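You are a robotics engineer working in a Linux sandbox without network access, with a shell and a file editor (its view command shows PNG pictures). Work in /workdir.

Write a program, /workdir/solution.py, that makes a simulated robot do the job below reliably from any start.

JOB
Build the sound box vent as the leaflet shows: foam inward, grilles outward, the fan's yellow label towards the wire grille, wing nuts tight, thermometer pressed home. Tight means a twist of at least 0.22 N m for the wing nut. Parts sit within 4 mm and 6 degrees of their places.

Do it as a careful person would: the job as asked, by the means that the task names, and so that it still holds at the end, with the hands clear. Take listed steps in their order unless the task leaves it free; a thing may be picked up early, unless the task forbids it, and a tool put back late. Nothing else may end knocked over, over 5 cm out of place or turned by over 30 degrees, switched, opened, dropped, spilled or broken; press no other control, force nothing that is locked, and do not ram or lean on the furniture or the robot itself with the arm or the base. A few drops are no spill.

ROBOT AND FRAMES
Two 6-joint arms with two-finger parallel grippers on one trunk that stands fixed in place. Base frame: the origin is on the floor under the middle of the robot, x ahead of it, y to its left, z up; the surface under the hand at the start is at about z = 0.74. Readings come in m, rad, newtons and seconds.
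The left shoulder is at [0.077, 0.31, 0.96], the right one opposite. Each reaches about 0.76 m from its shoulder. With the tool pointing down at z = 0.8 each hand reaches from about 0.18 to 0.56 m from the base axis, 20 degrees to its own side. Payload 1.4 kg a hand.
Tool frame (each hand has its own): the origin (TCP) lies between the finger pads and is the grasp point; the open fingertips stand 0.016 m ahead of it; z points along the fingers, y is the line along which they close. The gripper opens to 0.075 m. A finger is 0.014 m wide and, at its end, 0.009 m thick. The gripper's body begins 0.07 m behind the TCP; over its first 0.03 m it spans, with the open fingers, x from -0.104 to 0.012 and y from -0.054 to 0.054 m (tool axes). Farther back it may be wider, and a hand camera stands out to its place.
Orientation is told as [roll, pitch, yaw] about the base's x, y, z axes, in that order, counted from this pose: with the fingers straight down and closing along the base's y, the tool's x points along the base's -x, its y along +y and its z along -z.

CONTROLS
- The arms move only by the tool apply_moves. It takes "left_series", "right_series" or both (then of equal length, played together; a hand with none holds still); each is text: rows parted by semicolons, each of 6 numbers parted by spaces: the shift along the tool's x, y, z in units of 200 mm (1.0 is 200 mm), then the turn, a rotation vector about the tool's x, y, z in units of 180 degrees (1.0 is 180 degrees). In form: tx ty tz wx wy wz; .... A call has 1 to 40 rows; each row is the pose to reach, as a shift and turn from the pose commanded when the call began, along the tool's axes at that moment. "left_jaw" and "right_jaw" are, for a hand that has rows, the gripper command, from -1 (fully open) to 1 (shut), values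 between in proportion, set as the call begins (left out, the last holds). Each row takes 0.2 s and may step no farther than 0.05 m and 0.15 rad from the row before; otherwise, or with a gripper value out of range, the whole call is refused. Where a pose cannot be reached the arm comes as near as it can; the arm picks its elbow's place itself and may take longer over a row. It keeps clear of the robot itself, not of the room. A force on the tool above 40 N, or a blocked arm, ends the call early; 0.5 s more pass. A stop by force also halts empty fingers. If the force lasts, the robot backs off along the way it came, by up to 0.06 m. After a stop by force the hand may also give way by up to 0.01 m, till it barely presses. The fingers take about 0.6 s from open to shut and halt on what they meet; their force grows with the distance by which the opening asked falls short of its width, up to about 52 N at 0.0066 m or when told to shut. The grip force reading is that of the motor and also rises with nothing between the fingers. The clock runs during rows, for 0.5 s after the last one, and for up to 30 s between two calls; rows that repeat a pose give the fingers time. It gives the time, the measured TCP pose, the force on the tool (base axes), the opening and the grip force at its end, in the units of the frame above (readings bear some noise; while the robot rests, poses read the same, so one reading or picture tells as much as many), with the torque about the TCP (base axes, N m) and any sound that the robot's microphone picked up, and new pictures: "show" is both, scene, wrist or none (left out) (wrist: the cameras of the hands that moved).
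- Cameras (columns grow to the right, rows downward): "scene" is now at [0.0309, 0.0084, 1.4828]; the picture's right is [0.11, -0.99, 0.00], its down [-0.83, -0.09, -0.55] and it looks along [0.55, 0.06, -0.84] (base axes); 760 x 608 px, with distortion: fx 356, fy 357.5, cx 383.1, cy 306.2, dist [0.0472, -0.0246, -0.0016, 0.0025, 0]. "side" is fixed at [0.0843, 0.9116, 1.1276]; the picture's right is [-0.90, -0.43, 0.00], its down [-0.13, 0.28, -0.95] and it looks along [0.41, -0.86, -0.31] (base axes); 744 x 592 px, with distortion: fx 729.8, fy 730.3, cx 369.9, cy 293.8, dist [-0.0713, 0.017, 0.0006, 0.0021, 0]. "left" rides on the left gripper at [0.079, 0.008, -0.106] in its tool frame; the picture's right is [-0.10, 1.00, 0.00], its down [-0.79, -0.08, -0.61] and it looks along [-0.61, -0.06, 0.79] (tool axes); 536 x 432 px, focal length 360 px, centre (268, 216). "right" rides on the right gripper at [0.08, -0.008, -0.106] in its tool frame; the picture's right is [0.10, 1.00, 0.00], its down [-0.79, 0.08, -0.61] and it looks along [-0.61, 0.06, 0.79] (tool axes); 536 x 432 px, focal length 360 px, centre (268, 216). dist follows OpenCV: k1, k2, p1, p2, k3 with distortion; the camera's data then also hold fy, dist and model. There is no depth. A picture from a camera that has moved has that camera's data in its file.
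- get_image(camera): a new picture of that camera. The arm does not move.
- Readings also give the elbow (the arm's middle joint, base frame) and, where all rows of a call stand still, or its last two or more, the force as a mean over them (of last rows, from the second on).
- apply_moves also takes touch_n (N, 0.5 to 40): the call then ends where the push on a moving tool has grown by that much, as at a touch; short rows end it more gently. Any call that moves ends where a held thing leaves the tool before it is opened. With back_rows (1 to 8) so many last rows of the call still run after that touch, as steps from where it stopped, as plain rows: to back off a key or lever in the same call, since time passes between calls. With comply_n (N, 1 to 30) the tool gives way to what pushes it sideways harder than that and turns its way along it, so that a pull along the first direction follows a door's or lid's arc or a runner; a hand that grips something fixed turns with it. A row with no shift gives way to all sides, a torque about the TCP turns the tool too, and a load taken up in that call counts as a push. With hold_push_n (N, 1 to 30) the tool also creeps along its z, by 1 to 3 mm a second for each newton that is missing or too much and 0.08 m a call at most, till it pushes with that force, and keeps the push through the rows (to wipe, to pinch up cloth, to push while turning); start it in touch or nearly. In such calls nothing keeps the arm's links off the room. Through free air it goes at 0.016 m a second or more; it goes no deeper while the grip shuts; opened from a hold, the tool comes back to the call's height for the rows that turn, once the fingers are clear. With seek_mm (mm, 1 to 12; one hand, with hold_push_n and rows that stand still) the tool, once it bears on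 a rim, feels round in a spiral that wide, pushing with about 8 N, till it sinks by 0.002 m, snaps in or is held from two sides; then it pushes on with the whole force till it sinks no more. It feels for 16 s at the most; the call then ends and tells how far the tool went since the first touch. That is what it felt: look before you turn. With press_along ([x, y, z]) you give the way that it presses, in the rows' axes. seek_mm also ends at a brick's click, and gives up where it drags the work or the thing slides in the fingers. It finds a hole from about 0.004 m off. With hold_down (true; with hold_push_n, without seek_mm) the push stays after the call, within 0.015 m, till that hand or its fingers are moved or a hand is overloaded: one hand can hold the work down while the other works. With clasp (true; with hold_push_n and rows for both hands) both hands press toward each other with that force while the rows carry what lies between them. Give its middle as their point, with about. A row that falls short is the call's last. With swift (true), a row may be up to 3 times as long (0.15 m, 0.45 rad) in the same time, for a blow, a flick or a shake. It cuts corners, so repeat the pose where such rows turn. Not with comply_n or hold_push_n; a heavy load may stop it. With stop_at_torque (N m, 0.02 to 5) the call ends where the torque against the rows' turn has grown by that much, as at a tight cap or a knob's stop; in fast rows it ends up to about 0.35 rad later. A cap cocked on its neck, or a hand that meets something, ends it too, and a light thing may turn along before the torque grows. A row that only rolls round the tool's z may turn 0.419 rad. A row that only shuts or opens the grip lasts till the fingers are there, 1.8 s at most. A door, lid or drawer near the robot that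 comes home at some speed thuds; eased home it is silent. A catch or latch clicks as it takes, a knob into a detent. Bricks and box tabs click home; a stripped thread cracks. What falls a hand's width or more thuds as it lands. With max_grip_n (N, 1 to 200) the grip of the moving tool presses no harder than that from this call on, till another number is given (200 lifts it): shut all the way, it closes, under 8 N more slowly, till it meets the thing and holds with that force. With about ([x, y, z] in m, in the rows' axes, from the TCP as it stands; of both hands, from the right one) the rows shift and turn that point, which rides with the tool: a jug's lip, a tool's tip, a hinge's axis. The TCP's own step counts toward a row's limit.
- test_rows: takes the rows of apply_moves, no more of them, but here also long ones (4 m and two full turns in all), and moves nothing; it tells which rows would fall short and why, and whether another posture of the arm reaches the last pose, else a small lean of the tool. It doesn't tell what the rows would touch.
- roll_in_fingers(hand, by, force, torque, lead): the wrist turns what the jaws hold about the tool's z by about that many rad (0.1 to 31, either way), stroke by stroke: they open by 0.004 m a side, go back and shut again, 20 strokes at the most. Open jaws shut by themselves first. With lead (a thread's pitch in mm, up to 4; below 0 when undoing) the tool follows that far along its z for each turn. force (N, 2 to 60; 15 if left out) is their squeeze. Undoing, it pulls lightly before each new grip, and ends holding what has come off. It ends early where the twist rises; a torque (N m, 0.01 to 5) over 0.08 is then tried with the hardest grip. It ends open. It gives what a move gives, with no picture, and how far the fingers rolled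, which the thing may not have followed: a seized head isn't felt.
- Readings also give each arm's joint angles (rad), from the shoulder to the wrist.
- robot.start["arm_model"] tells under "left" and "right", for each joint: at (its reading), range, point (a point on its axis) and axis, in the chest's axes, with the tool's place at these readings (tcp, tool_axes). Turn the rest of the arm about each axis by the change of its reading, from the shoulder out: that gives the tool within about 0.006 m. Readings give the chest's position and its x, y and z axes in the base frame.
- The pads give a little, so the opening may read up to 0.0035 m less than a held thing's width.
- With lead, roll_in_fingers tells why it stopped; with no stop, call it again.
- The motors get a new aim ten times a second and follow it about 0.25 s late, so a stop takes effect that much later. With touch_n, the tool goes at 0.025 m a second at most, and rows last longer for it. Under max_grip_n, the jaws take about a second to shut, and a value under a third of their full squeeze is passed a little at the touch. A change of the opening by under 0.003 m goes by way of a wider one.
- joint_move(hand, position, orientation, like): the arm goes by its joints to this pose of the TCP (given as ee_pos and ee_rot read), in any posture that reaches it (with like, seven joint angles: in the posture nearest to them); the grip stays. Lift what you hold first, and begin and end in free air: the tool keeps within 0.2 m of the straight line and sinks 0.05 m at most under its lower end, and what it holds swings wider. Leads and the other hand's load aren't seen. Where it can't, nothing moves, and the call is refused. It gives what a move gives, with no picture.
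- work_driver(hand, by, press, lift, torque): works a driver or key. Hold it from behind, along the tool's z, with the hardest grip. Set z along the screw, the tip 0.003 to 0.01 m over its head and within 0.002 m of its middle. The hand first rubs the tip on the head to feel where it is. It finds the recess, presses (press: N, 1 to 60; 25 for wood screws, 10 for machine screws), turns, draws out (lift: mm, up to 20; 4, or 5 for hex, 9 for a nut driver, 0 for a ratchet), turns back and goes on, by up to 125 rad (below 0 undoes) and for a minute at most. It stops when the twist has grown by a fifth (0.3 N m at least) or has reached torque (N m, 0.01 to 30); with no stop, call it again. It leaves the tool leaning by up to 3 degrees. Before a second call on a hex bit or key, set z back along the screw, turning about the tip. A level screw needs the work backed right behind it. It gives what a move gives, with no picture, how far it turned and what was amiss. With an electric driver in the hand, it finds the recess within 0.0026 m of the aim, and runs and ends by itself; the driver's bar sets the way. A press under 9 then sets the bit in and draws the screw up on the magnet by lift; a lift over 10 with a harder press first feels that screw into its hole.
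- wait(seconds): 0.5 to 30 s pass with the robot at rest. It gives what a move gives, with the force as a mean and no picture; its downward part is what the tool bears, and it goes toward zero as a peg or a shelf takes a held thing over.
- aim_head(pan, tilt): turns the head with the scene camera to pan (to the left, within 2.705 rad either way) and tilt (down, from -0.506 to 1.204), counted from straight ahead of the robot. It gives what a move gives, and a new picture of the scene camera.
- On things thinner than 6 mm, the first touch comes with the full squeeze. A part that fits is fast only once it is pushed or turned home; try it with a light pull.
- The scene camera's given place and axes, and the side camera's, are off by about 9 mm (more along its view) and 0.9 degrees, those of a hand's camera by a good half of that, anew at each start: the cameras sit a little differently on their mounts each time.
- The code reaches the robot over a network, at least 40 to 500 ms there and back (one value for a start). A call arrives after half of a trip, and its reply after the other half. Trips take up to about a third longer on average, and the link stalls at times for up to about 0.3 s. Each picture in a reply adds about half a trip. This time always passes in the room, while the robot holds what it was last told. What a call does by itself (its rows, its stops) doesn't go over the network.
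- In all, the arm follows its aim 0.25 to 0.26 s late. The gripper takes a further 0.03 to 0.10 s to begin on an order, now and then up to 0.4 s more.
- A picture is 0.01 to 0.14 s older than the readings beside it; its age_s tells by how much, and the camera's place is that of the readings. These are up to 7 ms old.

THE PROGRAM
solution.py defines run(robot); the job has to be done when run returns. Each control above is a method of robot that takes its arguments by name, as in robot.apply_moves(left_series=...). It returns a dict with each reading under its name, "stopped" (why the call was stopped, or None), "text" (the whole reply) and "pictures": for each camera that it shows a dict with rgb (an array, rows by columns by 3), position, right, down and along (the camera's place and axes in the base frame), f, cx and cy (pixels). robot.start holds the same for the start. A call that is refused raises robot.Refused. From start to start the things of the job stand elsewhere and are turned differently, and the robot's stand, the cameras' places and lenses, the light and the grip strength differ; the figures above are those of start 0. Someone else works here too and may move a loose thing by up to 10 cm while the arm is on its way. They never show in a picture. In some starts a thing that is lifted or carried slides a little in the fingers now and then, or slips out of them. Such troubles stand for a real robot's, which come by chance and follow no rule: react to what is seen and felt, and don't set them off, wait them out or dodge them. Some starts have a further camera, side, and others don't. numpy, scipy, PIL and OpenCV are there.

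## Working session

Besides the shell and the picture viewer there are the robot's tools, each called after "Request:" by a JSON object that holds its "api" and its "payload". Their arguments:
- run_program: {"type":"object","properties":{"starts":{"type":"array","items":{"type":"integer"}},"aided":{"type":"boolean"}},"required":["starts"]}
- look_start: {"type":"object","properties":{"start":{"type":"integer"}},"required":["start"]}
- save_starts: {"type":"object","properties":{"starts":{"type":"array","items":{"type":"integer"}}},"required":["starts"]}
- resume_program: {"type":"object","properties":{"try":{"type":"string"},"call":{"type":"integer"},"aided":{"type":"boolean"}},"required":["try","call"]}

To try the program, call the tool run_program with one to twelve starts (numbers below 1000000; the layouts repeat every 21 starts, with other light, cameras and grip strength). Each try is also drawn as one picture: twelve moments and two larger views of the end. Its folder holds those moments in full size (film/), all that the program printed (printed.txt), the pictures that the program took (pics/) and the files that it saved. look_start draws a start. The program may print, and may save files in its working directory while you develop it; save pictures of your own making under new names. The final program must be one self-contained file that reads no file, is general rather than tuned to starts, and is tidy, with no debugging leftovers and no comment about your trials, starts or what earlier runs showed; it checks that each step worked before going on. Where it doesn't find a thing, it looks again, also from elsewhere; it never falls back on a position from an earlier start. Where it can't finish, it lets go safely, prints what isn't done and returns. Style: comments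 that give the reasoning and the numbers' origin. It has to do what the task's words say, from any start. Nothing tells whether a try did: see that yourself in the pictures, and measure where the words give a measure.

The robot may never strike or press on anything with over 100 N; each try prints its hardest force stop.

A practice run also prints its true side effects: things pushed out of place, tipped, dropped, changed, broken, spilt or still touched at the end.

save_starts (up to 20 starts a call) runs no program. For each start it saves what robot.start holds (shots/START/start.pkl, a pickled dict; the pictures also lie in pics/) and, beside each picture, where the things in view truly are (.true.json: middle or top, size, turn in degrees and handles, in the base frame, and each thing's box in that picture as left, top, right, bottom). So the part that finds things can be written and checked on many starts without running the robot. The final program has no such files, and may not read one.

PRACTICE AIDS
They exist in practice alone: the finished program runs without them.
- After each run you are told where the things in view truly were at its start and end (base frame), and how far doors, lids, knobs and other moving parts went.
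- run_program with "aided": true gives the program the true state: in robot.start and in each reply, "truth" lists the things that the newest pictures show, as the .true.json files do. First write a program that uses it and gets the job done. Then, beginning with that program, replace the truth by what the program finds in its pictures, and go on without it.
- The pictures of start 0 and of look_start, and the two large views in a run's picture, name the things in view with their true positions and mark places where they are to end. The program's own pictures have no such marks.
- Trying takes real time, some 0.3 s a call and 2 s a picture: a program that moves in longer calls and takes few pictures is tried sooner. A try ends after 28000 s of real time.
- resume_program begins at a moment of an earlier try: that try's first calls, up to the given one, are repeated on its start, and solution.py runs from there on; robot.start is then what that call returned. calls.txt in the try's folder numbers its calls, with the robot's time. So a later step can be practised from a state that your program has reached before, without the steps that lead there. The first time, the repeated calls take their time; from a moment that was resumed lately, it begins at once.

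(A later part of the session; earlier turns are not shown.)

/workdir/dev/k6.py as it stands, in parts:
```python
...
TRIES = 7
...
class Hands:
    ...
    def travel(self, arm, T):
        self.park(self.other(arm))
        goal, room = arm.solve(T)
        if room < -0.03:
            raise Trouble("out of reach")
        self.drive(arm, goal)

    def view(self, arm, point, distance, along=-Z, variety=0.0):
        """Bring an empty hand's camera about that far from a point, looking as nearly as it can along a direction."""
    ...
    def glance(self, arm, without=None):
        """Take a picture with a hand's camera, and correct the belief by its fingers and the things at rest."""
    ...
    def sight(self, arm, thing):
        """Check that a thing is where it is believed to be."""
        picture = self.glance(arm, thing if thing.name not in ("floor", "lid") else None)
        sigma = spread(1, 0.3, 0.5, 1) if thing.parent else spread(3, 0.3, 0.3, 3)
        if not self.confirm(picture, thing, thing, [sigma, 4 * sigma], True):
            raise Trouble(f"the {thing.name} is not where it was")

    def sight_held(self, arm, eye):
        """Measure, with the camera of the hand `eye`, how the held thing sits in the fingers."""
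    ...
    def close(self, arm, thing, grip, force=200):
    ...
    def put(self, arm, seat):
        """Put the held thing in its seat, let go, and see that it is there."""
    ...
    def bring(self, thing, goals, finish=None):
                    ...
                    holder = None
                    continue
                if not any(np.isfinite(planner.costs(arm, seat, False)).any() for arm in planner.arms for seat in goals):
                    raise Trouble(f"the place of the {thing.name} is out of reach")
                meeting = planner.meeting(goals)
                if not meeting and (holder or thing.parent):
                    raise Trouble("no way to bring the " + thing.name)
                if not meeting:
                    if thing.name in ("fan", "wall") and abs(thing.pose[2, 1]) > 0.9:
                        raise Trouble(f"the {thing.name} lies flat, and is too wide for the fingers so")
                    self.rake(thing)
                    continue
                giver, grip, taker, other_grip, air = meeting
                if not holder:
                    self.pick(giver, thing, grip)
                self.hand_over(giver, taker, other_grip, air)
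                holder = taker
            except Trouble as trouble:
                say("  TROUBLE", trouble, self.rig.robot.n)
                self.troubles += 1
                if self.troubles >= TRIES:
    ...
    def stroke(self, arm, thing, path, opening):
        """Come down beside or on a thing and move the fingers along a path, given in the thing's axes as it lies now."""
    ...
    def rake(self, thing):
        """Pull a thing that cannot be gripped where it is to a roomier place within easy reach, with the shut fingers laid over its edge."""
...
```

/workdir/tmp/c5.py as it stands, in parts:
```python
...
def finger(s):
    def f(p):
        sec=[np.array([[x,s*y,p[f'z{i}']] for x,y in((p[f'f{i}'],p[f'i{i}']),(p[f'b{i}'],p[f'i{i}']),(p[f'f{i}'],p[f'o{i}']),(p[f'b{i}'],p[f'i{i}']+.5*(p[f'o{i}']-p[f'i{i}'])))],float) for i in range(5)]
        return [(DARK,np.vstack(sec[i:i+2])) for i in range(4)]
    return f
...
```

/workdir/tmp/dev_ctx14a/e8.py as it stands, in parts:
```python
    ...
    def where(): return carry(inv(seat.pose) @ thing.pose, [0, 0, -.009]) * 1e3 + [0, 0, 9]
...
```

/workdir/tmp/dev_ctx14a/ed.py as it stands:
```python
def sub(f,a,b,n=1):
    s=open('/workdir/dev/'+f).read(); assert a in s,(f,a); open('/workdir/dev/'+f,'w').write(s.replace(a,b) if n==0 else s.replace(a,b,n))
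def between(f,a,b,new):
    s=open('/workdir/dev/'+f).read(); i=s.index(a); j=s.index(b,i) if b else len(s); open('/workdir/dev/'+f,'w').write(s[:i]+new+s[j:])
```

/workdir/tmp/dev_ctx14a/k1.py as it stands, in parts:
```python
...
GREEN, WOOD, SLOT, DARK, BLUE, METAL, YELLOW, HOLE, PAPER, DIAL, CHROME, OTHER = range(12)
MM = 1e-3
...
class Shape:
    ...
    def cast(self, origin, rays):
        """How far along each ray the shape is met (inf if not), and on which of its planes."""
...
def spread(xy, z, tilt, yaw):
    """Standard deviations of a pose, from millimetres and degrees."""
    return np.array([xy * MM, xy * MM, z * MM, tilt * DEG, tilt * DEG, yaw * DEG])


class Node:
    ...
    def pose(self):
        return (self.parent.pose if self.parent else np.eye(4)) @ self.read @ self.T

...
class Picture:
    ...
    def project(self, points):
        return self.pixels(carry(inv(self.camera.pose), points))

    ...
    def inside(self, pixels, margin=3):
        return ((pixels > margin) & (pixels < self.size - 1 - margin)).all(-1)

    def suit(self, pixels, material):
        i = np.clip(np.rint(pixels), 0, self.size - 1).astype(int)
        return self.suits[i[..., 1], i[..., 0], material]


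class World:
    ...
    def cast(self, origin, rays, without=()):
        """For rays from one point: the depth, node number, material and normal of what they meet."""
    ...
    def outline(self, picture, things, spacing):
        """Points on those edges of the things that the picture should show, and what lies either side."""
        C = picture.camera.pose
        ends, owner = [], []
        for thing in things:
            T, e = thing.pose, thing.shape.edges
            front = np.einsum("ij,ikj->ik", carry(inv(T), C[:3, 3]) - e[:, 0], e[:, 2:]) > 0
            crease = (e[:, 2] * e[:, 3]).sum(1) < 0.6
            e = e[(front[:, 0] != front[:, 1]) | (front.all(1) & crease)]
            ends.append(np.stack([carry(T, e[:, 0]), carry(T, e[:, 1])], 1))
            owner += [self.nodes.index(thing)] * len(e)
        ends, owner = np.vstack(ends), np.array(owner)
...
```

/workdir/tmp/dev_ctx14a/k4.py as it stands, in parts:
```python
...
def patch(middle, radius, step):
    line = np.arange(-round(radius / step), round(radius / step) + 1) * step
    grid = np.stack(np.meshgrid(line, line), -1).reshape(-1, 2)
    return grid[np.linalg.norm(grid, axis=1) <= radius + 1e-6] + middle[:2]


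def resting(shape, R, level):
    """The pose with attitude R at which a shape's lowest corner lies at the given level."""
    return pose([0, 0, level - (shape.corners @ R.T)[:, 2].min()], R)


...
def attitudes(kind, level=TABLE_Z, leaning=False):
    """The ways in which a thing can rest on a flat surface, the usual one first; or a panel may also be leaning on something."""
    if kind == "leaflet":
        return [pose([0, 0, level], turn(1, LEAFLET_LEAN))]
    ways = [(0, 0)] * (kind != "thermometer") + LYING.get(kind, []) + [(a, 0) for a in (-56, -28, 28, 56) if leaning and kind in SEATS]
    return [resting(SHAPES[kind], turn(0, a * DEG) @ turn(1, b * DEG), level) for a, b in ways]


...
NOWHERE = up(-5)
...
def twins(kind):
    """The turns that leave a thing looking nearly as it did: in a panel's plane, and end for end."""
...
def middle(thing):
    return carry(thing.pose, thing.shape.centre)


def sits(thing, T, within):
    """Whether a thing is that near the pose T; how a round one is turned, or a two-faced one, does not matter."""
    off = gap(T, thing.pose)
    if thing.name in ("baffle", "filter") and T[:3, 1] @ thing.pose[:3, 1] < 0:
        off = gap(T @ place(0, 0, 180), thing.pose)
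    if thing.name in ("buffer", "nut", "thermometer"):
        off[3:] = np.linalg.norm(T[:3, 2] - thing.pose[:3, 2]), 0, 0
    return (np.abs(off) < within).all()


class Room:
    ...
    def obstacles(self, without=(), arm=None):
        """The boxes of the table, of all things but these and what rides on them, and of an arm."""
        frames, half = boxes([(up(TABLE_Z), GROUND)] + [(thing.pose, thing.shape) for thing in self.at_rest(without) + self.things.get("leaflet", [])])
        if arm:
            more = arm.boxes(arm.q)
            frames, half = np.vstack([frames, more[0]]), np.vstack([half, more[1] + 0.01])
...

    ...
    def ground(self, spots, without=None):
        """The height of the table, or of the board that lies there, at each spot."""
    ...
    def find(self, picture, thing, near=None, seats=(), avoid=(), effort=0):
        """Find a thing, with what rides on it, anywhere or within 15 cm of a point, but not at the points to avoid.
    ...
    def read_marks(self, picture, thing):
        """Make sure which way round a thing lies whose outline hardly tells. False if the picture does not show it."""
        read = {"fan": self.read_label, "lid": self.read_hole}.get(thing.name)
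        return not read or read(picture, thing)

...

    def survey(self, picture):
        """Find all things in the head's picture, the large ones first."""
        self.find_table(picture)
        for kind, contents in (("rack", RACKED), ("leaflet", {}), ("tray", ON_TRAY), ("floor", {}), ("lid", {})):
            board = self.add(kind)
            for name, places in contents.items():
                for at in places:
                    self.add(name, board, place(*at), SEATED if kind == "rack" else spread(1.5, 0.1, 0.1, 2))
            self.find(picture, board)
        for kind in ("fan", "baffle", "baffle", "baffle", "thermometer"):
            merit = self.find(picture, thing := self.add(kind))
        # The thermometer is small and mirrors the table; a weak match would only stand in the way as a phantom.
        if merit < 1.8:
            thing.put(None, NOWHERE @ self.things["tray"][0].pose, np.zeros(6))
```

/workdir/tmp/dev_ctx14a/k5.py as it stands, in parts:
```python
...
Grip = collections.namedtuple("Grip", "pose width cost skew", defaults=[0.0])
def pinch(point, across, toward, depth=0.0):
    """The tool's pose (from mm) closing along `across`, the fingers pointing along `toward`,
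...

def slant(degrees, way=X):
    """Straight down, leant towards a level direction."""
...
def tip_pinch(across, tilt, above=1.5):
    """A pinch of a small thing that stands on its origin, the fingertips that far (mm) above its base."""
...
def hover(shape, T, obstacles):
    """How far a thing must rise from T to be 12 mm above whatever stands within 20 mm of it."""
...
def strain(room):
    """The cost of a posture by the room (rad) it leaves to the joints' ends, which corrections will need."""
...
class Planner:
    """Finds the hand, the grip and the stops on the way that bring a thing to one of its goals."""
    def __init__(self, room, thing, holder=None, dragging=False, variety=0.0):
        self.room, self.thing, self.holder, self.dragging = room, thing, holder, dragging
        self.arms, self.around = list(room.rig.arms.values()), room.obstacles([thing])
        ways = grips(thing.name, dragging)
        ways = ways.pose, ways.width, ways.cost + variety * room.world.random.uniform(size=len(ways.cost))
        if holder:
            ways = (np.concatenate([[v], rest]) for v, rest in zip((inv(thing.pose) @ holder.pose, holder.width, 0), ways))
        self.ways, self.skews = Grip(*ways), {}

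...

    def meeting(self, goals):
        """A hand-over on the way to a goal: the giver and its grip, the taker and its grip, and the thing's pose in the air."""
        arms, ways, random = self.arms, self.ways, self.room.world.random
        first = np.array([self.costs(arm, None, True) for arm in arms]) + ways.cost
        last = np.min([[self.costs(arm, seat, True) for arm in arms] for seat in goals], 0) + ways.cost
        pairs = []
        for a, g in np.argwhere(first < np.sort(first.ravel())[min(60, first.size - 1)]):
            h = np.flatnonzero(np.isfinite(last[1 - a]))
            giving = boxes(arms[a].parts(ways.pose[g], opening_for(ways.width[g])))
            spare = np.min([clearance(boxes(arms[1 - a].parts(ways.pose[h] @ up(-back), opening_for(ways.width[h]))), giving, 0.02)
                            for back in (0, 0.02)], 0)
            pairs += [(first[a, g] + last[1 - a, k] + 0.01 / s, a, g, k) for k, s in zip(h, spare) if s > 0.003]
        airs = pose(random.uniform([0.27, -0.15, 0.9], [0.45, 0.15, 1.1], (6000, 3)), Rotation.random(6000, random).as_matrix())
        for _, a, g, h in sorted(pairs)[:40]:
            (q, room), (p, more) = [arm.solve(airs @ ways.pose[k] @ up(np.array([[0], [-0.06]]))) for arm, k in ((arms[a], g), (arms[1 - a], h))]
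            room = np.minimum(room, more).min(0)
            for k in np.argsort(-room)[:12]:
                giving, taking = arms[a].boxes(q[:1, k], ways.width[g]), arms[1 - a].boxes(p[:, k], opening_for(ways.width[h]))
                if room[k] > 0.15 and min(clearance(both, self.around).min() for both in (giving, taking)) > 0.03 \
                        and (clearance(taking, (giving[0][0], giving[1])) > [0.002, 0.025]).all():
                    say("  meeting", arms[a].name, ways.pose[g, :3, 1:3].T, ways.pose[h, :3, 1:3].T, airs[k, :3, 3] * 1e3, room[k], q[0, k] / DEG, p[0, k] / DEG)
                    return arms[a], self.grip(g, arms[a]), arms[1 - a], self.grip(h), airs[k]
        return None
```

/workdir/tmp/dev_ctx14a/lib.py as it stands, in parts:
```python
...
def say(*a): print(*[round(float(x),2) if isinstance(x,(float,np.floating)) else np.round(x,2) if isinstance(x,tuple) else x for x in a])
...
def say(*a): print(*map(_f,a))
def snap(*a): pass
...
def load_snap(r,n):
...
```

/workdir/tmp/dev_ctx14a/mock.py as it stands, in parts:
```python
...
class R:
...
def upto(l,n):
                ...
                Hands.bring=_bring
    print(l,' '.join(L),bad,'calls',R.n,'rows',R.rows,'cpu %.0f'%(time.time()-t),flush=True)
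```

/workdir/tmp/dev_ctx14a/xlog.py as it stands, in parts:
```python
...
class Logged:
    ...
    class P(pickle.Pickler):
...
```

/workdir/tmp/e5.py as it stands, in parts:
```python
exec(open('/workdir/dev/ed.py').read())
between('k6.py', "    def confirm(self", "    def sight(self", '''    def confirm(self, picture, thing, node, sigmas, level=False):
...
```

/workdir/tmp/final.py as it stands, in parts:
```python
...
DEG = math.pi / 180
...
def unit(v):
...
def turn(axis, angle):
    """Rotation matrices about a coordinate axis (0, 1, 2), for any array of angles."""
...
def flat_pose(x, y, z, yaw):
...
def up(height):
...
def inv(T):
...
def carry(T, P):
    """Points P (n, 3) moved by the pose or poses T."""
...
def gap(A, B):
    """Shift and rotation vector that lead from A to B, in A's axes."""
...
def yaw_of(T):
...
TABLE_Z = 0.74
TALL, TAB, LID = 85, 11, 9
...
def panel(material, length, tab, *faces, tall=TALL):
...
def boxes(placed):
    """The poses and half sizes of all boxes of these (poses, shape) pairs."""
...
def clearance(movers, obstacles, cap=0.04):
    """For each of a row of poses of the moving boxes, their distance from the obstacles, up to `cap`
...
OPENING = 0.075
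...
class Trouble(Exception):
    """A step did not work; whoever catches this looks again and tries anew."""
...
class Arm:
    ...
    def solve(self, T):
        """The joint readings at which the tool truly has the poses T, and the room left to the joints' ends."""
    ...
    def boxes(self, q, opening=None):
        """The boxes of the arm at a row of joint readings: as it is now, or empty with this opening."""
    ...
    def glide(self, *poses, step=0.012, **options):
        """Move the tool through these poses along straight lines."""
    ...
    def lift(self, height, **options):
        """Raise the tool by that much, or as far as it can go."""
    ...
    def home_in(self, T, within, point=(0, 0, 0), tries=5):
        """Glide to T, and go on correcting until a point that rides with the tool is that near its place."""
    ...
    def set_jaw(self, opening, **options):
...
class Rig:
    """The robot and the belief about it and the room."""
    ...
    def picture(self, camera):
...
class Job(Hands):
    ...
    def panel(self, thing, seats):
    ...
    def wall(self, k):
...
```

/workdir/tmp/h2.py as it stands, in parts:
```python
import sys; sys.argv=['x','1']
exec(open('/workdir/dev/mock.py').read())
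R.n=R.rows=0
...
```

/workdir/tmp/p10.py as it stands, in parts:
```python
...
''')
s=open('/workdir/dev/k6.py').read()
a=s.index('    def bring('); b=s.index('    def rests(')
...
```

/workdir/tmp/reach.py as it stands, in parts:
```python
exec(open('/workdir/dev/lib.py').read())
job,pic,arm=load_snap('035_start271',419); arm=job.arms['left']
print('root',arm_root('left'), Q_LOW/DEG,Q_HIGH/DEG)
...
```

View /workdir/tmp/a.png

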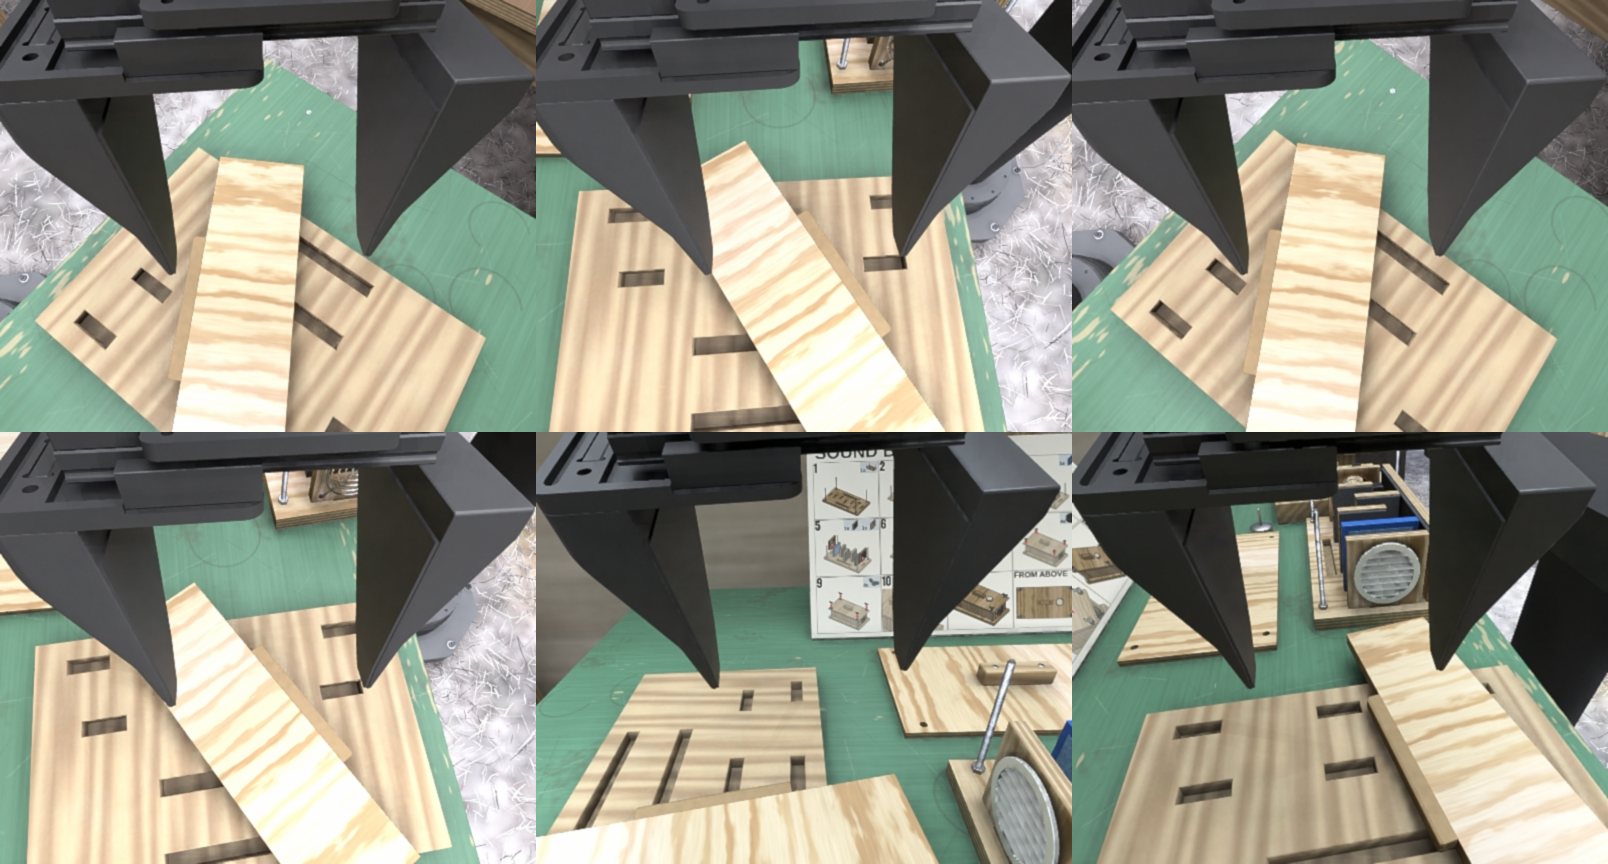

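```bash
cd /workdir; export OMP_NUM_THREADS=1 OPENBLAS_NUM_THREADS=1; mkdir -p tmp/dev_ctx15a; cp dev/k*.py dev/xlog.py tmp/dev_ctx15a/; python - <<'EOF'
exec(open('/workdir/dev/ed.py').read())
sub('k1.py','''        C = picture.camera.pose
        push =''','''        push =''')
sub('k4.py','''{"fan": self.read_label, "lid": self.read_hole}.get(thing.name)''','''{"fan": self.read_label, "lid": self.read_hole, "wall": self.read_tab}.get(thing.name)''')
sub('k4.py','''    def survey(self, picture):''','''    def read_tab(self, picture, wall):
        """Turn a lying wall's pose round if its tab, the only wood without grain, shows at its other edge. False if that stays unclear."""
        if not lies_flat(wall):
            return True
        eye, grain = picture.camera.pose[:3, 3], []
        for z in (-TAB / 2, TALL + TAB / 2):
            spots = carry(wall.pose, MM * np.array([[x, 6 * wall.pose[2, 1], z + dz] for x in range(-50, 51, 2) for dz in (-2, 0, 2)]))
            pixels = picture.project(spots)
            shows = picture.inside(pixels) & (self.world.cast(eye, spots - eye)[0] > 0.99)
            colours = np.log(10.0 + picture.rgb[tuple(np.rint(pixels[shows]).astype(int).T[::-1])])
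            grain.append(colours.std(0).mean() + 0.2 * (picture.suit(pixels[shows], WOOD) < 0.2).mean() if shows.mean() > 0.6 else 0.035)
        say("   tab", grain)
        if grain[1] < grain[0] - 0.012:
            wall.put(wall.parent, wall.T @ twins("wall")[0][0], spread(1.5, 0.5, 0.5, 0.5), True)
        return abs(grain[1] - grain[0]) > 0.012

    def survey(self, picture):''')
sub('k4.py','''def sits(thing, T, within):''','''def lies_flat(panel):
    return abs(panel.pose[2, 1]) > 0.9


def sits(thing, T, within):''')
sub('k5.py','''    def meeting(self, goals):''','''    def hook(self, place):
        """For a wall that lies flat there: the cheapest way (cost, arm, grip, the open tool's poses) to slide the lower fingertip under an edge."""
        random, count = self.room.world.random, 3000
        along, tilt, deep, slope, under, dice = random.uniform([-1, -35, 18, 15, 2, 0], [1, 35, 25, 32, 6, 1], (count, 6)).T
        # The top edge serves best. An end or the foot, beside the tab, mostly calls for a hand-over.
        edge = random.choice([0, 0, 180, 90, -90], count)
        x = np.select([edge == 0, edge == 180], [134 * along, np.sign(along) * 80 + 54 * along], -np.sign(edge) * 146)
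        z = np.select([edge == 0, edge == 180], [TALL, 0], TALL / 2 + 30 * along)
        grip = np.array([pinch(np.array([a, 2.2, b]), flip * Y, slant(angle), 15.6 - d)
                         for a, b, flip, angle, d in zip(x, z, random.choice([1, -1], count), edge + tilt, deep)])
        square = place @ grip
        # The tool dips about the edge's lower corner, which then lies a little above the open lower finger.
        side = np.sign(square[:, 2, 1])
        corner, beside = (pose(np.stack([0 * side, -side * y, 15.6 - deep], 1) * MM) for y in (8.2, OPENING / 2 / MM - under))
        tools = square @ corner @ pose(R=turn(0, side * slope * DEG)) @ inv(beside)
        before = pose(-unit(tools[:, :3, 2] * [1, 1, 0]) * (deep[:, None] + 16) * MM) @ tools
        path = np.array([up(0.04) @ before, before, tools, up(0.1) @ tools])
        tips = carry(square @ corner, 0.018 * Z)
        free = tips[:, 2] > self.room.ground(tips[:, :2], self.thing) + 0.012
        price = 4 * (edge != 0) + np.abs(x) / 60 + (tilt / 25) ** 2 + slope / 8 - deep / 3 - under / 3 + dice * self.variety
        options = []
        for arm in self.arms:
            q, room = arm.solve(path)
            cost = np.where(free, strain(room.min(0)) + price, np.inf)
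            ok = np.argsort(cost)[:min(300, np.isfinite(cost).sum())]
            if len(ok):
                # The fingertip may graze the table, but not the board.
                low = np.min([clearance(arm.boxes(joints[ok], OPENING), self.around, 0.01) for joints in q[:3]], 0)
                spare = np.min([clearance(arm.boxes(joints[ok], OPENING), (self.around[0][1:], self.around[1][1:]), 0.02) for joints in q], 0)
                options += [(cost[k] + 0.008 / s, arm, Grip(grip[k], 0.0164, 0, slope[k] * DEG), path[:3, k])
                            for k, s in zip(ok, np.where(low > -0.001, spare, 0)) if s > 0.002]
        return min(options, key=lambda option: option[0], default=None)

    def meeting(self, goals):''')
sub('k5.py','''        self.room, self.thing, self.holder, self.dragging = room, thing, holder, dragging
''','''        self.room, self.thing, self.holder, self.dragging, self.variety = room, thing, holder, dragging, variety
''')
sub('k6.py','''                    if thing.name in ("fan", "wall") and abs(thing.pose[2, 1]) > 0.9:
                        raise Trouble(f"the {thing.name} lies flat, and is too wide for the fingers so")
                    self.rake(thing)
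                    continue
''','''                    if thing.name == "fan" and lies_flat(thing):
                        raise Trouble("the fan lies flat, and is too wide for the fingers so")
                    (self.scoop if thing.name == "wall" and lies_flat(thing) else self.rake)(thing)
                    holder = self.holder()
                    continue
''')
open('/workdir/dev/k6.py','a').write('''
    def scoop(self, wall):
        """A wall that lies flat is too wide for the fingers. Where it overhangs a board, the lower fingertip
        goes under it, and as the jaws close it tilts the wall up into the grip."""
        planner = Planner(self.room, wall, variety=self.troubles)
        option = planner.hook(wall.pose)
        if not option:
            return self.shove(planner, wall)
        _, arm, grip, path = option
        path, arm.jaw = inv(wall.pose) @ path, OPENING
        say("  plan scoop", arm.name, option[0], grip.pose[:3, 3] * 1e3, grip.pose[:3, 2], grip.skew / DEG, option[3][2, :3, 3] * 1e3)
        self.travel(arm, wall.pose @ path[0])
        self.glance(arm)
        above, before, under = wall.pose @ path
        arm.home_in(up(-0.025) @ above, 0.002, tries=2)
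        arm.glide(before, step=0.005, learn=False)
        say("   before", (arm.pose - before)[:3, 3] * 1e3, gap(before, arm.pose)[3:] / DEG, arm.force)
        snap(self, self.rig.picture(arm.name))  # DEV
        arm.glide(under, step=0.005, learn=False)
        say("   under", (arm.pose - under)[:3, 3] * 1e3, gap(under, arm.pose)[3:] / DEG, arm.force)
        snap(self, self.rig.picture(arm.name))  # DEV
        lying = wall.pose
        wall.put(None, pose(arm.pose[:3, 3] * Z + under[:3, 3] * [1, 1, 0], under[:3, :3]) @ inv(grip.pose), np.zeros(6))
        try:
            self.close(arm, wall, grip)
        except Trouble:
            # The fingers leave the way they came, so as not to lift it.
            wall.put(None, lying, np.zeros(6))
            arm.set_jaw(OPENING)
            arm.glide(before, above, learn=False)
            raise
        snap(self, self.rig.picture(arm.name))  # DEV
        arm.lift(hover(wall.shape, wall.pose, self.room.obstacles([wall])), learn=False)
        self.sight_held(arm, arm)

    def shove(self, planner, wall):
        """Push a wall that lies flat, with both fingertips at the middle of an edge, until it overhangs its board."""
        options, around, centre = [], planner.around, middle(wall)
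        level = self.room.ground(centre[None, :2], wall)[0]
        for x, z in ((-146, TALL / 2), (146, TALL / 2), (0, TALL), (0, -TAB)):
            edge = carry(wall.pose, np.array([x, 2.2, z]) * MM)
            way = unit((carry(wall.pose, TALL / 2 * MM * Z) - edge) * [1, 1, 0])
            # The tips come down 22 mm before the edge, 6 mm above its underside, and meet it some 12 mm on.
            tools = pose(edge - 0.022 * way - 0.0082 * Z) @ np.array(
                [tip_pinch(flip * np.cross(Z, way), tilt, 6) for flip in (1, -1) for tilt in range(-32, 33, 8)])
            for length in np.arange(0.02, 0.125, 0.015):
                place = pose(length * way) @ wall.pose
                # Its middle has to stay 20 mm within the board, or it would tip off.
                if self.room.ground(patch(centre + length * way, 0.02, 0.02), wall).min() < level - 0.002 or \\
                        clearance(boxes([(up(0.008) @ place[None], wall.shape)]), around)[0] < 0.004:
                    break
                hook = planner.hook(place)
                # The joints' give and the wall's friction take about 6 mm of the push.
                path = np.array([up(0.04) @ tools, tools, pose((length + 0.018) * way) @ tools])
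                for arm in self.arms.values() if hook else ():
                    q, room = arm.solve(path)
                    spare = np.min([clearance(arm.boxes(joints, 0.05), around, 0.02) for joints in q], 0)
                    clear = (spare > 0.002) & (clearance(arm.boxes(q[1], 0.05), boxes([(wall.pose, wall.shape)])) > 0.002)
                    cost = np.where(clear, strain(room.min(0)) + 3 * (1 + tools[:, 2, 2]), np.inf) + hook[0] + 5 * length
                    options += [(cost.min(), arm, path[1:, cost.argmin()])] * bool(np.isfinite(cost.min()))
        if not options:
            raise Trouble("the wall lies flat where no finger gets under it")
        _, arm, path = min(options, key=lambda option: option[0])
        say("  plan shove", arm.name, len(options), _, path[:, :3, 3] * 1e3, path[0, :3, 2])
        self.stroke(arm, wall, inv(wall.pose) @ path, 0.05)
''')
EOF
cat > tmp/t1.py <<'EOF'
exec(open('/workdir/dev/lib.py').read())
for r,n in (('035_start271',415),('035_start271',419),('035_start271',421),('035_start271',425),('035_start271',431),('035_start271',444),('035_start271',450),('035_start271',460),('034_start246',340),('034_start246',283)):
    job,pic,arm=load_snap(r,n); w=job.room.things['wall'][1]
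    if '246' in r:
        w.put(None,NOWHERE,np.zeros(6)); job.room.find(pic,w,np.array([.39,.3,.77]),effort=2)
    print(r,n,middle(w),w.pose[:3,2], job.room.read_tab(pic,w), w.pose[:3,2])
    if n in (419,425,340):
        t=time.time(); P=Planner(job.room,w); o=P.hook(w.pose); print('hook',time.time()-t, o and (o[0],o[1].name,o[2].pose[:3,3]*1e3,o[2].pose[:3,2],o[2].skew/DEG,o[3][2]))
        job.stroke=lambda *a:0
        try: t=time.time(); job.shove(P,w); print(time.time()-t)
        except Trouble as e: print(e)
EOF
python tmp/t1.py
```

```text
   tab (0.23 0.01586)
035_start271 415 [0.52 0.42 0.76] [-0.86 -0.51  0.01] True [ 0.86  0.51 -0.01]
   tab (0.22 0.03399)
035_start271 419 [0.52 0.42 0.77] [-0.86 -0.51  0.01] True [ 0.86  0.51 -0.01]
hook 0.6321191787719727 (np.float64(1.7036384391341364), 'left', array([-141.65,    2.2 ,   66.15]), array([0.91, 0.  , 0.41]), np.float64(16.399039385907074), array([[-0.58, -0.24,  0.78,  0.47],
       [-0.82,  0.16, -0.56,  0.55],
       [ 0.01, -0.96, -0.29,  0.79],
       [ 0.  ,  0.  ,  0.  ,  1.  ]]))
  plan shove left 17 1.81 [447.7 376.1 782.6 558.1 440.9 782.6] [0.4 0.2 -0.9]
17.99724793434143
   tab (0.20 0.02866)
035_start271 421 [0.52 0.42 0.77] [-0.86 -0.51  0.  ] True [ 0.86  0.51 -0.  ]
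   tab (0.01898 0.20)
035_start271 425 [0.51 0.42 0.77] [0.86 0.51 0.  ] True [0.86 0.51 0.  ]
hook 0.4459075927734375 (np.float64(1.545702573087951), 'left', array([-141.63,    2.2 ,   68.01]), array([0.92, 0.  , 0.39]), np.float64(15.787359656013422), array([[-0.6 , -0.22,  0.77,  0.47],
       [-0.8 ,  0.16, -0.57,  0.55],
       [-0.  , -0.96, -0.27,  0.79],
       [ 0.  ,  0.  ,  0.  ,  1.  ]]))
  plan shove left 17 0.98 [450.7 380.1 781.2 483.4 399.4 781.2] [0.1 0.1 -1.0]
17.755228281021118
   tab (0.19 0.03778)
035_start271 431 [0.52 0.42 0.77] [-0.87 -0.49  0.  ] True [ 0.87  0.49 -0.  ]
   tab (0.02234 0.20)
035_start271 444 [0.51 0.42 0.77] [0.86 0.51 0.  ] True [0.86 0.51 0.  ]
   tab (0.02871 0.20)
035_start271 450 [0.51 0.41 0.77] [ 0.86  0.51 -0.  ] True [ 0.86  0.51 -0.  ]
   tab (0.03395 0.19)
035_start271 460 [0.51 0.41 0.77] [0.86 0.51 0.  ] True [0.86 0.51 0.  ]
   tab (0.035 0.55)
   find wall False 0.16 (0.65 10538.11 6700.40) (0.53 0.14 -0.09 0.66 0.61 -0.84) 34442 [378.0 212.3 744.3] [1.0 0.2 0.0] -79.32
   tab (0.035 0.55)
034_start246 340 [0.38 0.21 0.74] [0.98 0.19 0.02] True [0.98 0.19 0.02]
hook 0.31076788902282715 None
the wall lies flat where no finger gets under it
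   tab (0.035 0.02064)
   find wall False 2.36 (0.95 18680.67 23602.93) (1.86 0.64 -0.44 -0.70 1.86 -1.51) 26882 [374.9 342.0 765.0] [-1.0 -0.2 0.1] 99.70
   tab (0.02064 0.035)
034_start246 283 [0.37 0.34 0.77] [-0.98 -0.17  0.06] True [-0.98 -0.17  0.06]
```

```bash
cd /workdir; export OMP_NUM_THREADS=1 OPENBLAS_NUM_THREADS=1; python - <<'EOF'
exec(open('/workdir/dev/ed.py').read())
sub('k4.py','''if shows.mean() > 0.6 else 0.035)''','''if shows.mean() > 0.6 else 0.06)''')
sub('k4.py','''            colours = np.log(10.0''','''            # The tab's colour varies by under 4 % along it, the rack's by up to 20 %.
            colours = np.log(10.0''')
sub('k4.py','grain[0] - 0.012','grain[0] - 0.02')
sub('k4.py','grain[0]) > 0.012','grain[0]) > 0.02')
sub('k6.py','''        planner = Planner(self.room, wall, variety=self.troubles)
        option =''','''        centre, arm = middle(wall), self.arms["left" if middle(wall)[1] > 0 else "right"]
        level = self.room.ground(centre[None, :2], wall)[0]
        if level > TABLE_Z and centre[2] < level + 0.02:
            # With its middle on a board it lies level there, which is surer than what the pictures tell of its height.
            T = resting(wall.shape, turn(2, yaw_of(wall.pose)) @ turn(0, math.copysign(90 * DEG, wall.pose[2, 1])), level)
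            wall.put(None, pose((centre - carry(T, wall.shape.centre)) * [1, 1, 0]) @ T, np.zeros(6))
            self.view(arm, centre, 0.3, variety=0.1)
            self.sight(arm, wall)
        planner = Planner(self.room, wall, variety=self.troubles)
        option =''')
EOF
cat > tmp/t2.py <<'EOF'
import sys; seeds=list(map(int,sys.argv[1:])); sys.argv=['x','1']
exec(open('/workdir/dev/mock.py').read())
Rig.picture=lambda *a: None; TRIES=3
for sd in seeds:
    rnd=np.random.default_rng(sd); l=int(rnd.choice([0,1,2,3,4,5,13,15,17,19])); R.n=R.rows=0; k=int(rnd.integers(2)); job=upto(l,10+k); L.clear()
    w=job.room.things['wall'][k]; rack=job.room.things['rack'][0]
    for _ in range(100):
        c=carry(rack.pose,[rnd.uniform(-.14,.06),rnd.uniform(0,.16),0]); T=flat_pose(0,0,0,rnd.uniform(0,7))@attitudes('wall',.758)[1+int(rnd.integers(2))]; T[:2,3]+=c[:2]-carry(T,w.shape.centre)[:2]
        if clearance(boxes([(up(.004)@T[None],w.shape)]),job.room.obstacles([w]))[0]>.002: break
    w.put(None,T,np.zeros(6)); w.sure=False; t=time.time(); print('--',sd,l,k,middle(w),w.pose[:3,2])
    try: job.wall(k); r='ok'
    except Trouble as e: r=str(e)
    print('RESULT',sd,r,L,'cpu %.0f'%(time.time()-t),flush=True)
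EOF
(timeout 150 python tmp/t2.py 1 2 3 4 5 6 > tmp/o1.txt 2>&1 &  timeout 150 python tmp/t2.py 7 8 9 10 11 12 > tmp/o2.txt 2>&1; wait); cut -c1-210 tmp/o1.txt tmp/o2.txt
```

```text
  plan drag [471.0 109.0] 0.008 60 ([420.0 99.0 -99.0])
  plan floor ((left [0.0 -74.0 9.0] [0.0 0.0 -1.0] table420,99,-99)) 25.71 2 0
-- 1 4 1 [0.62 0.35 0.77] [ 0.35 -0.94  0.  ]
  TROUBLE the wall lies flat where no finger gets under it 12
  TROUBLE the wall lies flat where no finger gets under it 15
  TROUBLE the wall lies flat where no finger gets under it 18
RESULT 1 the wall lies flat where no finger gets under it [] cpu 51
-- 2 17 0 [0.47 0.26 0.77] [-0.38  0.93  0.  ]
  TROUBLE the wall lies flat where no finger gets under it 2
  TROUBLE the wall lies flat where no finger gets under it 4
  TROUBLE the wall lies flat where no finger gets under it 6
RESULT 2 the wall lies flat where no finger gets under it [] cpu 48
  plan drag [461.0 94.0] 0.008 60 ([405.0 44.0 84.0])
  plan floor ((left [0.0 74.0 9.0] [0.0 0.0 -1.0] table405,44,84)) 20.58 2 0
-- 7 19 1 [0.59 0.47 0.77] [1.   0.01 0.  ]
  plan scoop left -0.86 [94.8 2.2 7.7] [-0.1 0.0 1.0] 17.10 [564.8 563.9 787.4]
  meeting left [-0.0 -1.0 0.0 -0.1 0.0 1.0] [0.0 1.0 0.0 0.4 0.0 -0.9] [448.5 66.7 1077.7] 0.16 [-5.0 37.9 88.0 -48.4 -71.9 93.4] [16.5 16.2 117.6 -42.5 65.4 -79.4]
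  plan wall ((right [-60.0 2.2 73.0] [0.4 0.0 -0.9] floor461,38,84)) 2.72 2 0
RESULT 7 ok ['walL', 'OVER', 'walR'] cpu 20
-- 8 15 0 [0.34 0.3  0.77] [-0.55 -0.83  0.  ]
  TROUBLE the wall lies flat where no finger gets under it 2
  TROUBLE the wall lies flat where no finger gets under it 4
  TROUBLE the wall lies flat where no finger gets under it 7
RESULT 8 the wall lies flat where no finger gets under it [] cpu 89
  plan drag [471.0 109.0] 0.008 60 ([420.0 99.0 -99.0])
  plan floor ((left [0.0 -74.0 9.0] [0.0 0.0 -1.0] table420,99,-99)) 25.71 2 0
-- 9 4 1 [0.49 0.42 0.77] [0.74 0.67 0.  ]
  plan scoop left 0.98 [-137.5 2.2 15.4] [1.0 0.0 0.1] 17.44 [389.3 500.6 788.0]
  TROUBLE no way to bring the wall 18
  TROUBLE no way to bring the wall 19
  TROUBLE no way to bring the wall 20
RESULT 9 no way to bring the wall ['walL'] cpu 29
```

```bash
cd /workdir; export OMP_NUM_THREADS=1 OPENBLAS_NUM_THREADS=1; cat > tmp/t3.py <<'EOF'
import sys; seeds=list(map(int,sys.argv[1:])); sys.argv=['x','0']
exec(open('/workdir/dev/mock.py').read())
import inspect as I, textwrap
src=open('/workdir/dev/k5.py').read(); a=src.index('    def hook('); b=src.index('    def meeting(')
code=textwrap.dedent(src[a:b]).replace("        if len(ok):","        D.append([int(free.sum()),int(np.isfinite(cost).sum())])\n        if len(ok):").replace("            options +=","            D[-1]+=[int((low>-.001).sum()),int((spare>.002).sum()),int(((low>-.001)&(spare>.002)).sum())]\n            options +=")
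exec(code); Planner.hook=hook
for sd in seeds:
    rnd=np.random.default_rng(sd); l=int(rnd.choice([0,1,2,3,4,5,13,15,17,19])); R.n=R.rows=0; k=int(rnd.integers(2)); job=upto(l,10+k); L.clear()
    w=job.room.things['wall'][k]; rack=job.room.things['rack'][0]
    for _ in range(100):
        c=carry(rack.pose,[rnd.uniform(-.14,.06),rnd.uniform(0,.16),0]); T=flat_pose(0,0,0,rnd.uniform(0,7))@attitudes('wall',.758)[1+int(rnd.integers(2))]; T[:2,3]+=c[:2]-carry(T,w.shape.centre)[:2]
        if clearance(boxes([(up(.004)@T[None],w.shape)]),job.room.obstacles([w]))[0]>.002: break
    w.put(None,T,np.zeros(6)); print('--',sd,l,k,middle(w),w.pose[:3,2],'rack',middle(rack),yaw_of(rack.pose)/DEG)
    P=Planner(job.room,w)
    for way in (T[:3,0],-T[:3,0],T[:3,2],-T[:3,2]):
        for ln in (.03,.07,.11):
            D=[]; pl=pose(ln*way)@T; o=P.hook(pl)
            print(way[:2],ln,'sup',job.room.ground(patch(middle(w)+ln*way,.02,.02),w).min()>.75,'clr %.3f'%clearance(boxes([(up(.008)@pl[None],w.shape)]),P.around)[0],D,o and round(o[0],1))
EOF
(timeout 150 python tmp/t3.py 1 2 > tmp/o1.txt 2>&1 &  timeout 150 python tmp/t3.py 8  > tmp/o2.txt 2>&1; wait); cut -c1-210 tmp/o1.txt tmp/o2.txt
```

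```text
-- 1 4 1 [0.62 0.35 0.77] [ 0.35 -0.94  0.  ] rack [0.57 0.41 0.75] 1.0
[0.94 0.35] 0.03 sup True clr -0.008 [[1446, 161, 0, 0, 0], [1446, 1, 0, 0, 0]] None
[0.94 0.35] 0.07 sup True clr -0.021 [[1461, 74, 0, 0, 0], [1461, 0]] None
[0.94 0.35] 0.11 sup False clr -0.021 [[1457, 1, 0, 0, 0], [1457, 0]] None
[-0.94 -0.35] 0.03 sup True clr 0.000 [[890, 204, 0, 0, 0], [890, 190, 0, 0, 0]] None
[-0.94 -0.35] 0.07 sup True clr -0.016 [[1048, 193, 0, 0, 0], [1048, 287, 0, 0, 0]] None
[-0.94 -0.35] 0.11 sup False clr -0.024 [[1041, 154, 1, 3, 1], [1041, 172, 0, 0, 0]] 5.6
[ 0.35 -0.94] 0.03 sup False clr -0.003 [[2173, 410, 0, 0, 0], [2173, 231, 0, 0, 0]] None
[ 0.35 -0.94] 0.07 sup False clr -0.004 [[2211, 471, 0, 0, 0], [2211, 275, 0, 0, 0]] None
[ 0.35 -0.94] 0.11 sup False clr -0.017 [[2184, 581, 0, 0, 0], [2184, 402, 0, 0, 0]] None
[-0.35  0.94] 0.03 sup True clr 0.008 [[330, 13, 0, 0, 0], [330, 0]] None
[-0.35  0.94] 0.07 sup True clr 0.008 [[3, 0], [3, 0]] None
[-0.35  0.94] 0.11 sup True clr 0.008 [[13, 0], [13, 0]] None
-- 2 17 0 [0.47 0.26 0.77] [-0.38  0.93  0.  ] rack [0.46 0.31 0.75] 0.0
[0.93 0.38] 0.03 sup True clr 0.008 [[119, 15, 0, 0, 0], [119, 28, 0, 0, 0]] None
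[0.93 0.38] 0.07 sup True clr 0.008 [[911, 22, 0, 0, 0], [911, 0]] None
[0.93 0.38] 0.11 sup True clr 0.008 [[1143, 45, 0, 0, 0], [1143, 0]] None
[-0.93 -0.38] 0.03 sup True clr 0.008 [[634, 140, 0, 0, 0], [634, 367, 0, 0, 0]] None
[-0.93 -0.38] 0.07 sup True clr 0.008 [[1067, 309, 0, 0, 0], [1067, 593, 0, 0, 0]] None
[-0.93 -0.38] 0.11 sup False clr 0.008 [[1239, 467, 0, 0, 0], [1239, 566, 0, 0, 0]] None
[-0.38  0.93] 0.03 sup True clr 0.007 [[0, 0], [0, 0]] None
[-0.38  0.93] 0.07 sup True clr -0.022 [[0, 0], [0, 0]] None
[-0.38  0.93] 0.11 sup True clr -0.022 [[441, 73, 6, 5, 4], [441, 50, 0, 0, 0]] -2.1
[ 0.38 -0.93] 0.03 sup True clr -0.006 [[756, 206, 0, 0, 0], [756, 475, 0, 0, 0]] None
[ 0.38 -0.93] 0.07 sup False clr -0.024 [[569, 271, 0, 0, 0], [569, 165, 0, 0, 0]] None
[ 0.38 -0.93] 0.11 sup False clr -0.024 [[1168, 311, 0, 0, 0], [1168, 6, 0, 0, 0]] None
-- 8 15 0 [0.34 0.3  0.77] [-0.55 -0.83  0.  ] rack [0.45 0.36 0.75] 2.0
[ 0.83 -0.55] 0.03 sup True clr 0.008 [[2204, 586, 0, 0, 0], [2204, 675, 0, 0, 0]] None
[ 0.83 -0.55] 0.07 sup False clr 0.008 [[1734, 327, 0, 0, 0], [1734, 746, 0, 0, 0]] None
[ 0.83 -0.55] 0.11 sup False clr 0.008 [[1322, 265, 0, 0, 0], [1322, 718, 0, 0, 0]] None
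[-0.83  0.55] 0.03 sup True clr 0.008 [[2004, 808, 0, 0, 0], [2004, 641, 0, 0, 0]] None
[-0.83  0.55] 0.07 sup False clr 0.008 [[1727, 838, 0, 0, 0], [1727, 569, 0, 0, 0]] None
[-0.83  0.55] 0.11 sup False clr 0.008 [[1762, 911, 0, 0, 0], [1762, 643, 0, 0, 0]] None
[-0.55 -0.83] 0.03 sup True clr 0.008 [[2784, 955, 0, 0, 0], [2784, 940, 0, 0, 0]] None
[-0.55 -0.83] 0.07 sup False clr -0.003 [[2995, 1141, 0, 0, 0], [2995, 1143, 0, 0, 0]] None
[-0.55 -0.83] 0.11 sup False clr -0.024 [[2430, 1109, 0, 0, 0], [2430, 915, 0, 0, 0]] None
[0.55 0.83] 0.03 sup True clr 0.008 [[1404, 526, 0, 0, 0], [1404, 358, 0, 0, 0]] None
[0.55 0.83] 0.07 sup True clr -0.022 [[482, 263, 0, 0, 0], [482, 81, 0, 0, 0]] None
[0.55 0.83] 0.11 sup True clr -0.022 [[413, 101, 0, 0, 0], [413, 0]] None
```

```bash
cd /workdir; export OMP_NUM_THREADS=1 OPENBLAS_NUM_THREADS=1; cat > tmp/t4.py <<'EOF'
import sys; sys.argv=['x','0']
exec(open('/workdir/dev/mock.py').read())
import textwrap
src=open('/workdir/dev/k5.py').read(); a=src.index('    def hook('); b=src.index('    def meeting(')
code=textwrap.dedent(src[a:b]).replace("[1, 35, 25, 32, 6, 1]","[1, 35, 25, SL, 6, 1]").replace("[-1, -35, 18, 15, 2, 0]","[-1, -35, DP, 15, 2, 0]").replace("count = self.room.world.random, 3000","count = self.room.world.random, 2500").replace("min(300,","min(500,")
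exec(code); Planner.hook=hook
job=upto(int(os.environ['LL']),11); w=job.room.things['wall'][1]; rack=job.room.things['rack'][0]; print('rack',middle(rack),'floor',middle(job.floor))
SL,DP=eval(os.environ['SD'])
for yaw in (0,30,60,90,120,150):
    print('yaw',yaw,' columns y=',[0,.045,.09,.135,.17])
    for x in (.12,.04,-.04,-.12):
        row=[]
        for y in (0,.045,.09,.135,.17):
            c=carry(rack.pose,[x,y,0]); T=flat_pose(0,0,0,yaw*DEG)@attitudes('wall',.758)[2]; T[:2,3]+=c[:2]-carry(T,w.shape.centre)[:2]; w.put(None,T,np.zeros(6))
            P=Planner(job.room,w)
            if clearance(boxes([(up(.008)@T[None],w.shape)]),P.around)[0]<.004: row.append('    X    '); continue
            o=P.hook(T); row.append('%s%4.0f,%3.0f'%(o[1].name[0],*o[2].pose[[0,2],3]*1e3) if o else '    .    ')
        print('x %.2f'%c[0],' '.join(row),flush=True)
EOF
(LL=17 SD=32,18 timeout 150 python tmp/t4.py > tmp/o1.txt 2>&1 &  LL=17 SD=48,13 timeout 150 python tmp/t4.py  > tmp/o2.txt 2>&1; wait); paste tmp/o1.txt tmp/o2.txt
```

```text
rack [0.46 0.31 0.75] floor [ 0.37 -0.01  0.81]	rack [0.46 0.31 0.75] floor [ 0.37 -0.01  0.81]
yaw 0  columns y= [0, 0.045, 0.09, 0.135, 0.17]	yaw 0  columns y= [0, 0.045, 0.09, 0.135, 0.17]
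x 0.58     X         X         X         .     l-119, 83	x 0.58     X         X         X         .     l -89, 85
x 0.50     .         .         .         .     l-112, 82	x 0.50     .         .         .         .     l  -8, 84
x 0.42     .         .         .         .     l -37, 82	x 0.42     .         .         .         .     l -19, 85
x 0.34     .     l -71, 82 l -62, 80     .     l  75, 83	x 0.34     .     l -67, 80 l -58, 86 l -68, 86 l  82, 86
yaw 30  columns y= [0, 0.045, 0.09, 0.135, 0.17]	yaw 30  columns y= [0, 0.045, 0.09, 0.135, 0.17]
x 0.58     X         .     l 129, 78 l 122, 79 l  42, 80	x 0.58     X         .     l 135, 82 l 121, 81 l  37, 78
x 0.50     X         .         .     l  98, 77 l  94, 77	x 0.50     X         .         .     l  98, 78 l  27, 77
x 0.42     X         .         .     l  95, 80 l  66, 77	x 0.42     X         .         .     l 122, 77 l  65, 79
x 0.34     .         .         .     l 126, 77 l  90, 76	x 0.34 r -99, -2     .         .     l 126, 77 l  90, 77
yaw 60  columns y= [0, 0.045, 0.09, 0.135, 0.17]	yaw 60  columns y= [0, 0.045, 0.09, 0.135, 0.17]
x 0.58     .         .     l 126, 76 l 109, 76 l  34, 77	x 0.58     .         .     l 126, 77 l 103, 78 l  58, 77
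x 0.50     X         X     l 133, 76 l  74, 77 l  88, 77	x 0.50     X         X     l 125, 80 l  74, 77 l  87, 77
x 0.42     X         X     l 131, 76 l 106, 76 l  35, 80	x 0.42     X         X     l 131, 76 l 109, 79 l  35, 83
x 0.34     X         X         .     l 128, 82 l 130, 79	x 0.34     X         X     l 121, 85 l 129, 87 l 112, 82
yaw 90  columns y= [0, 0.045, 0.09, 0.135, 0.17]	yaw 90  columns y= [0, 0.045, 0.09, 0.135, 0.17]
x 0.58     .         .     l 125, 79 l 107, 78 l 103, 76	x 0.58     .         .     l 125, 82 l 108, 80 l  91, 78
x 0.50     X         X     l 129, 79 l  94, 78 l  57, 77	x 0.50     X         X     l 129, 81 l  88, 79 l  92, 79
x 0.42     X         X     l 142, 26     .     l 129, 82	x 0.42     X         X     l 139, 48 l  97, 87 l  62, 88
x 0.34     X         X     l 141, 12 l 143, 43     .    	x 0.34     X         X     l 148, 52 l 146, 45 l 148, 29
yaw 120  columns y= [0, 0.045, 0.09, 0.135, 0.17]	yaw 120  columns y= [0, 0.045, 0.09, 0.135, 0.17]
x 0.58     .         .     l 142, 15 l 120, 80 l  85, 78	x 0.58     .         .     l 144, 12 l 139, 61 l  86, 80
x 0.50     .         .     l 140, 13 l 138, 41 l 138, 51	x 0.50     .         .     l 141, 15 l 139, 41 l 139, 51
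x 0.42     X         X     l 144, 28 l 141, 32 l 142, 15	x 0.42     X         X     l 140, 14 l 144, 33 l 146, 16
x 0.34     X         X         .         .         .    	x 0.34     X         X     l 147, 16     .         .    
yaw 150  columns y= [0, 0.045, 0.09, 0.135, 0.17]	yaw 150  columns y= [0, 0.045, 0.09, 0.135, 0.17]
x 0.58     X         X         X     l 137, 18 l 141, 45	x 0.58     X         X         X     l 142, 22 l 138, 22
x 0.50     .         .         .     l 139, 15 l 140, 27	x 0.50     .         .         .     l 141, 18 l 143, 26
x 0.42     .         .         .         .         .    	x 0.42     .         .         .         .         .    
x 0.34     X         .         .         .         .    	x 0.34     X         .     r  54, 87     .         .    
```

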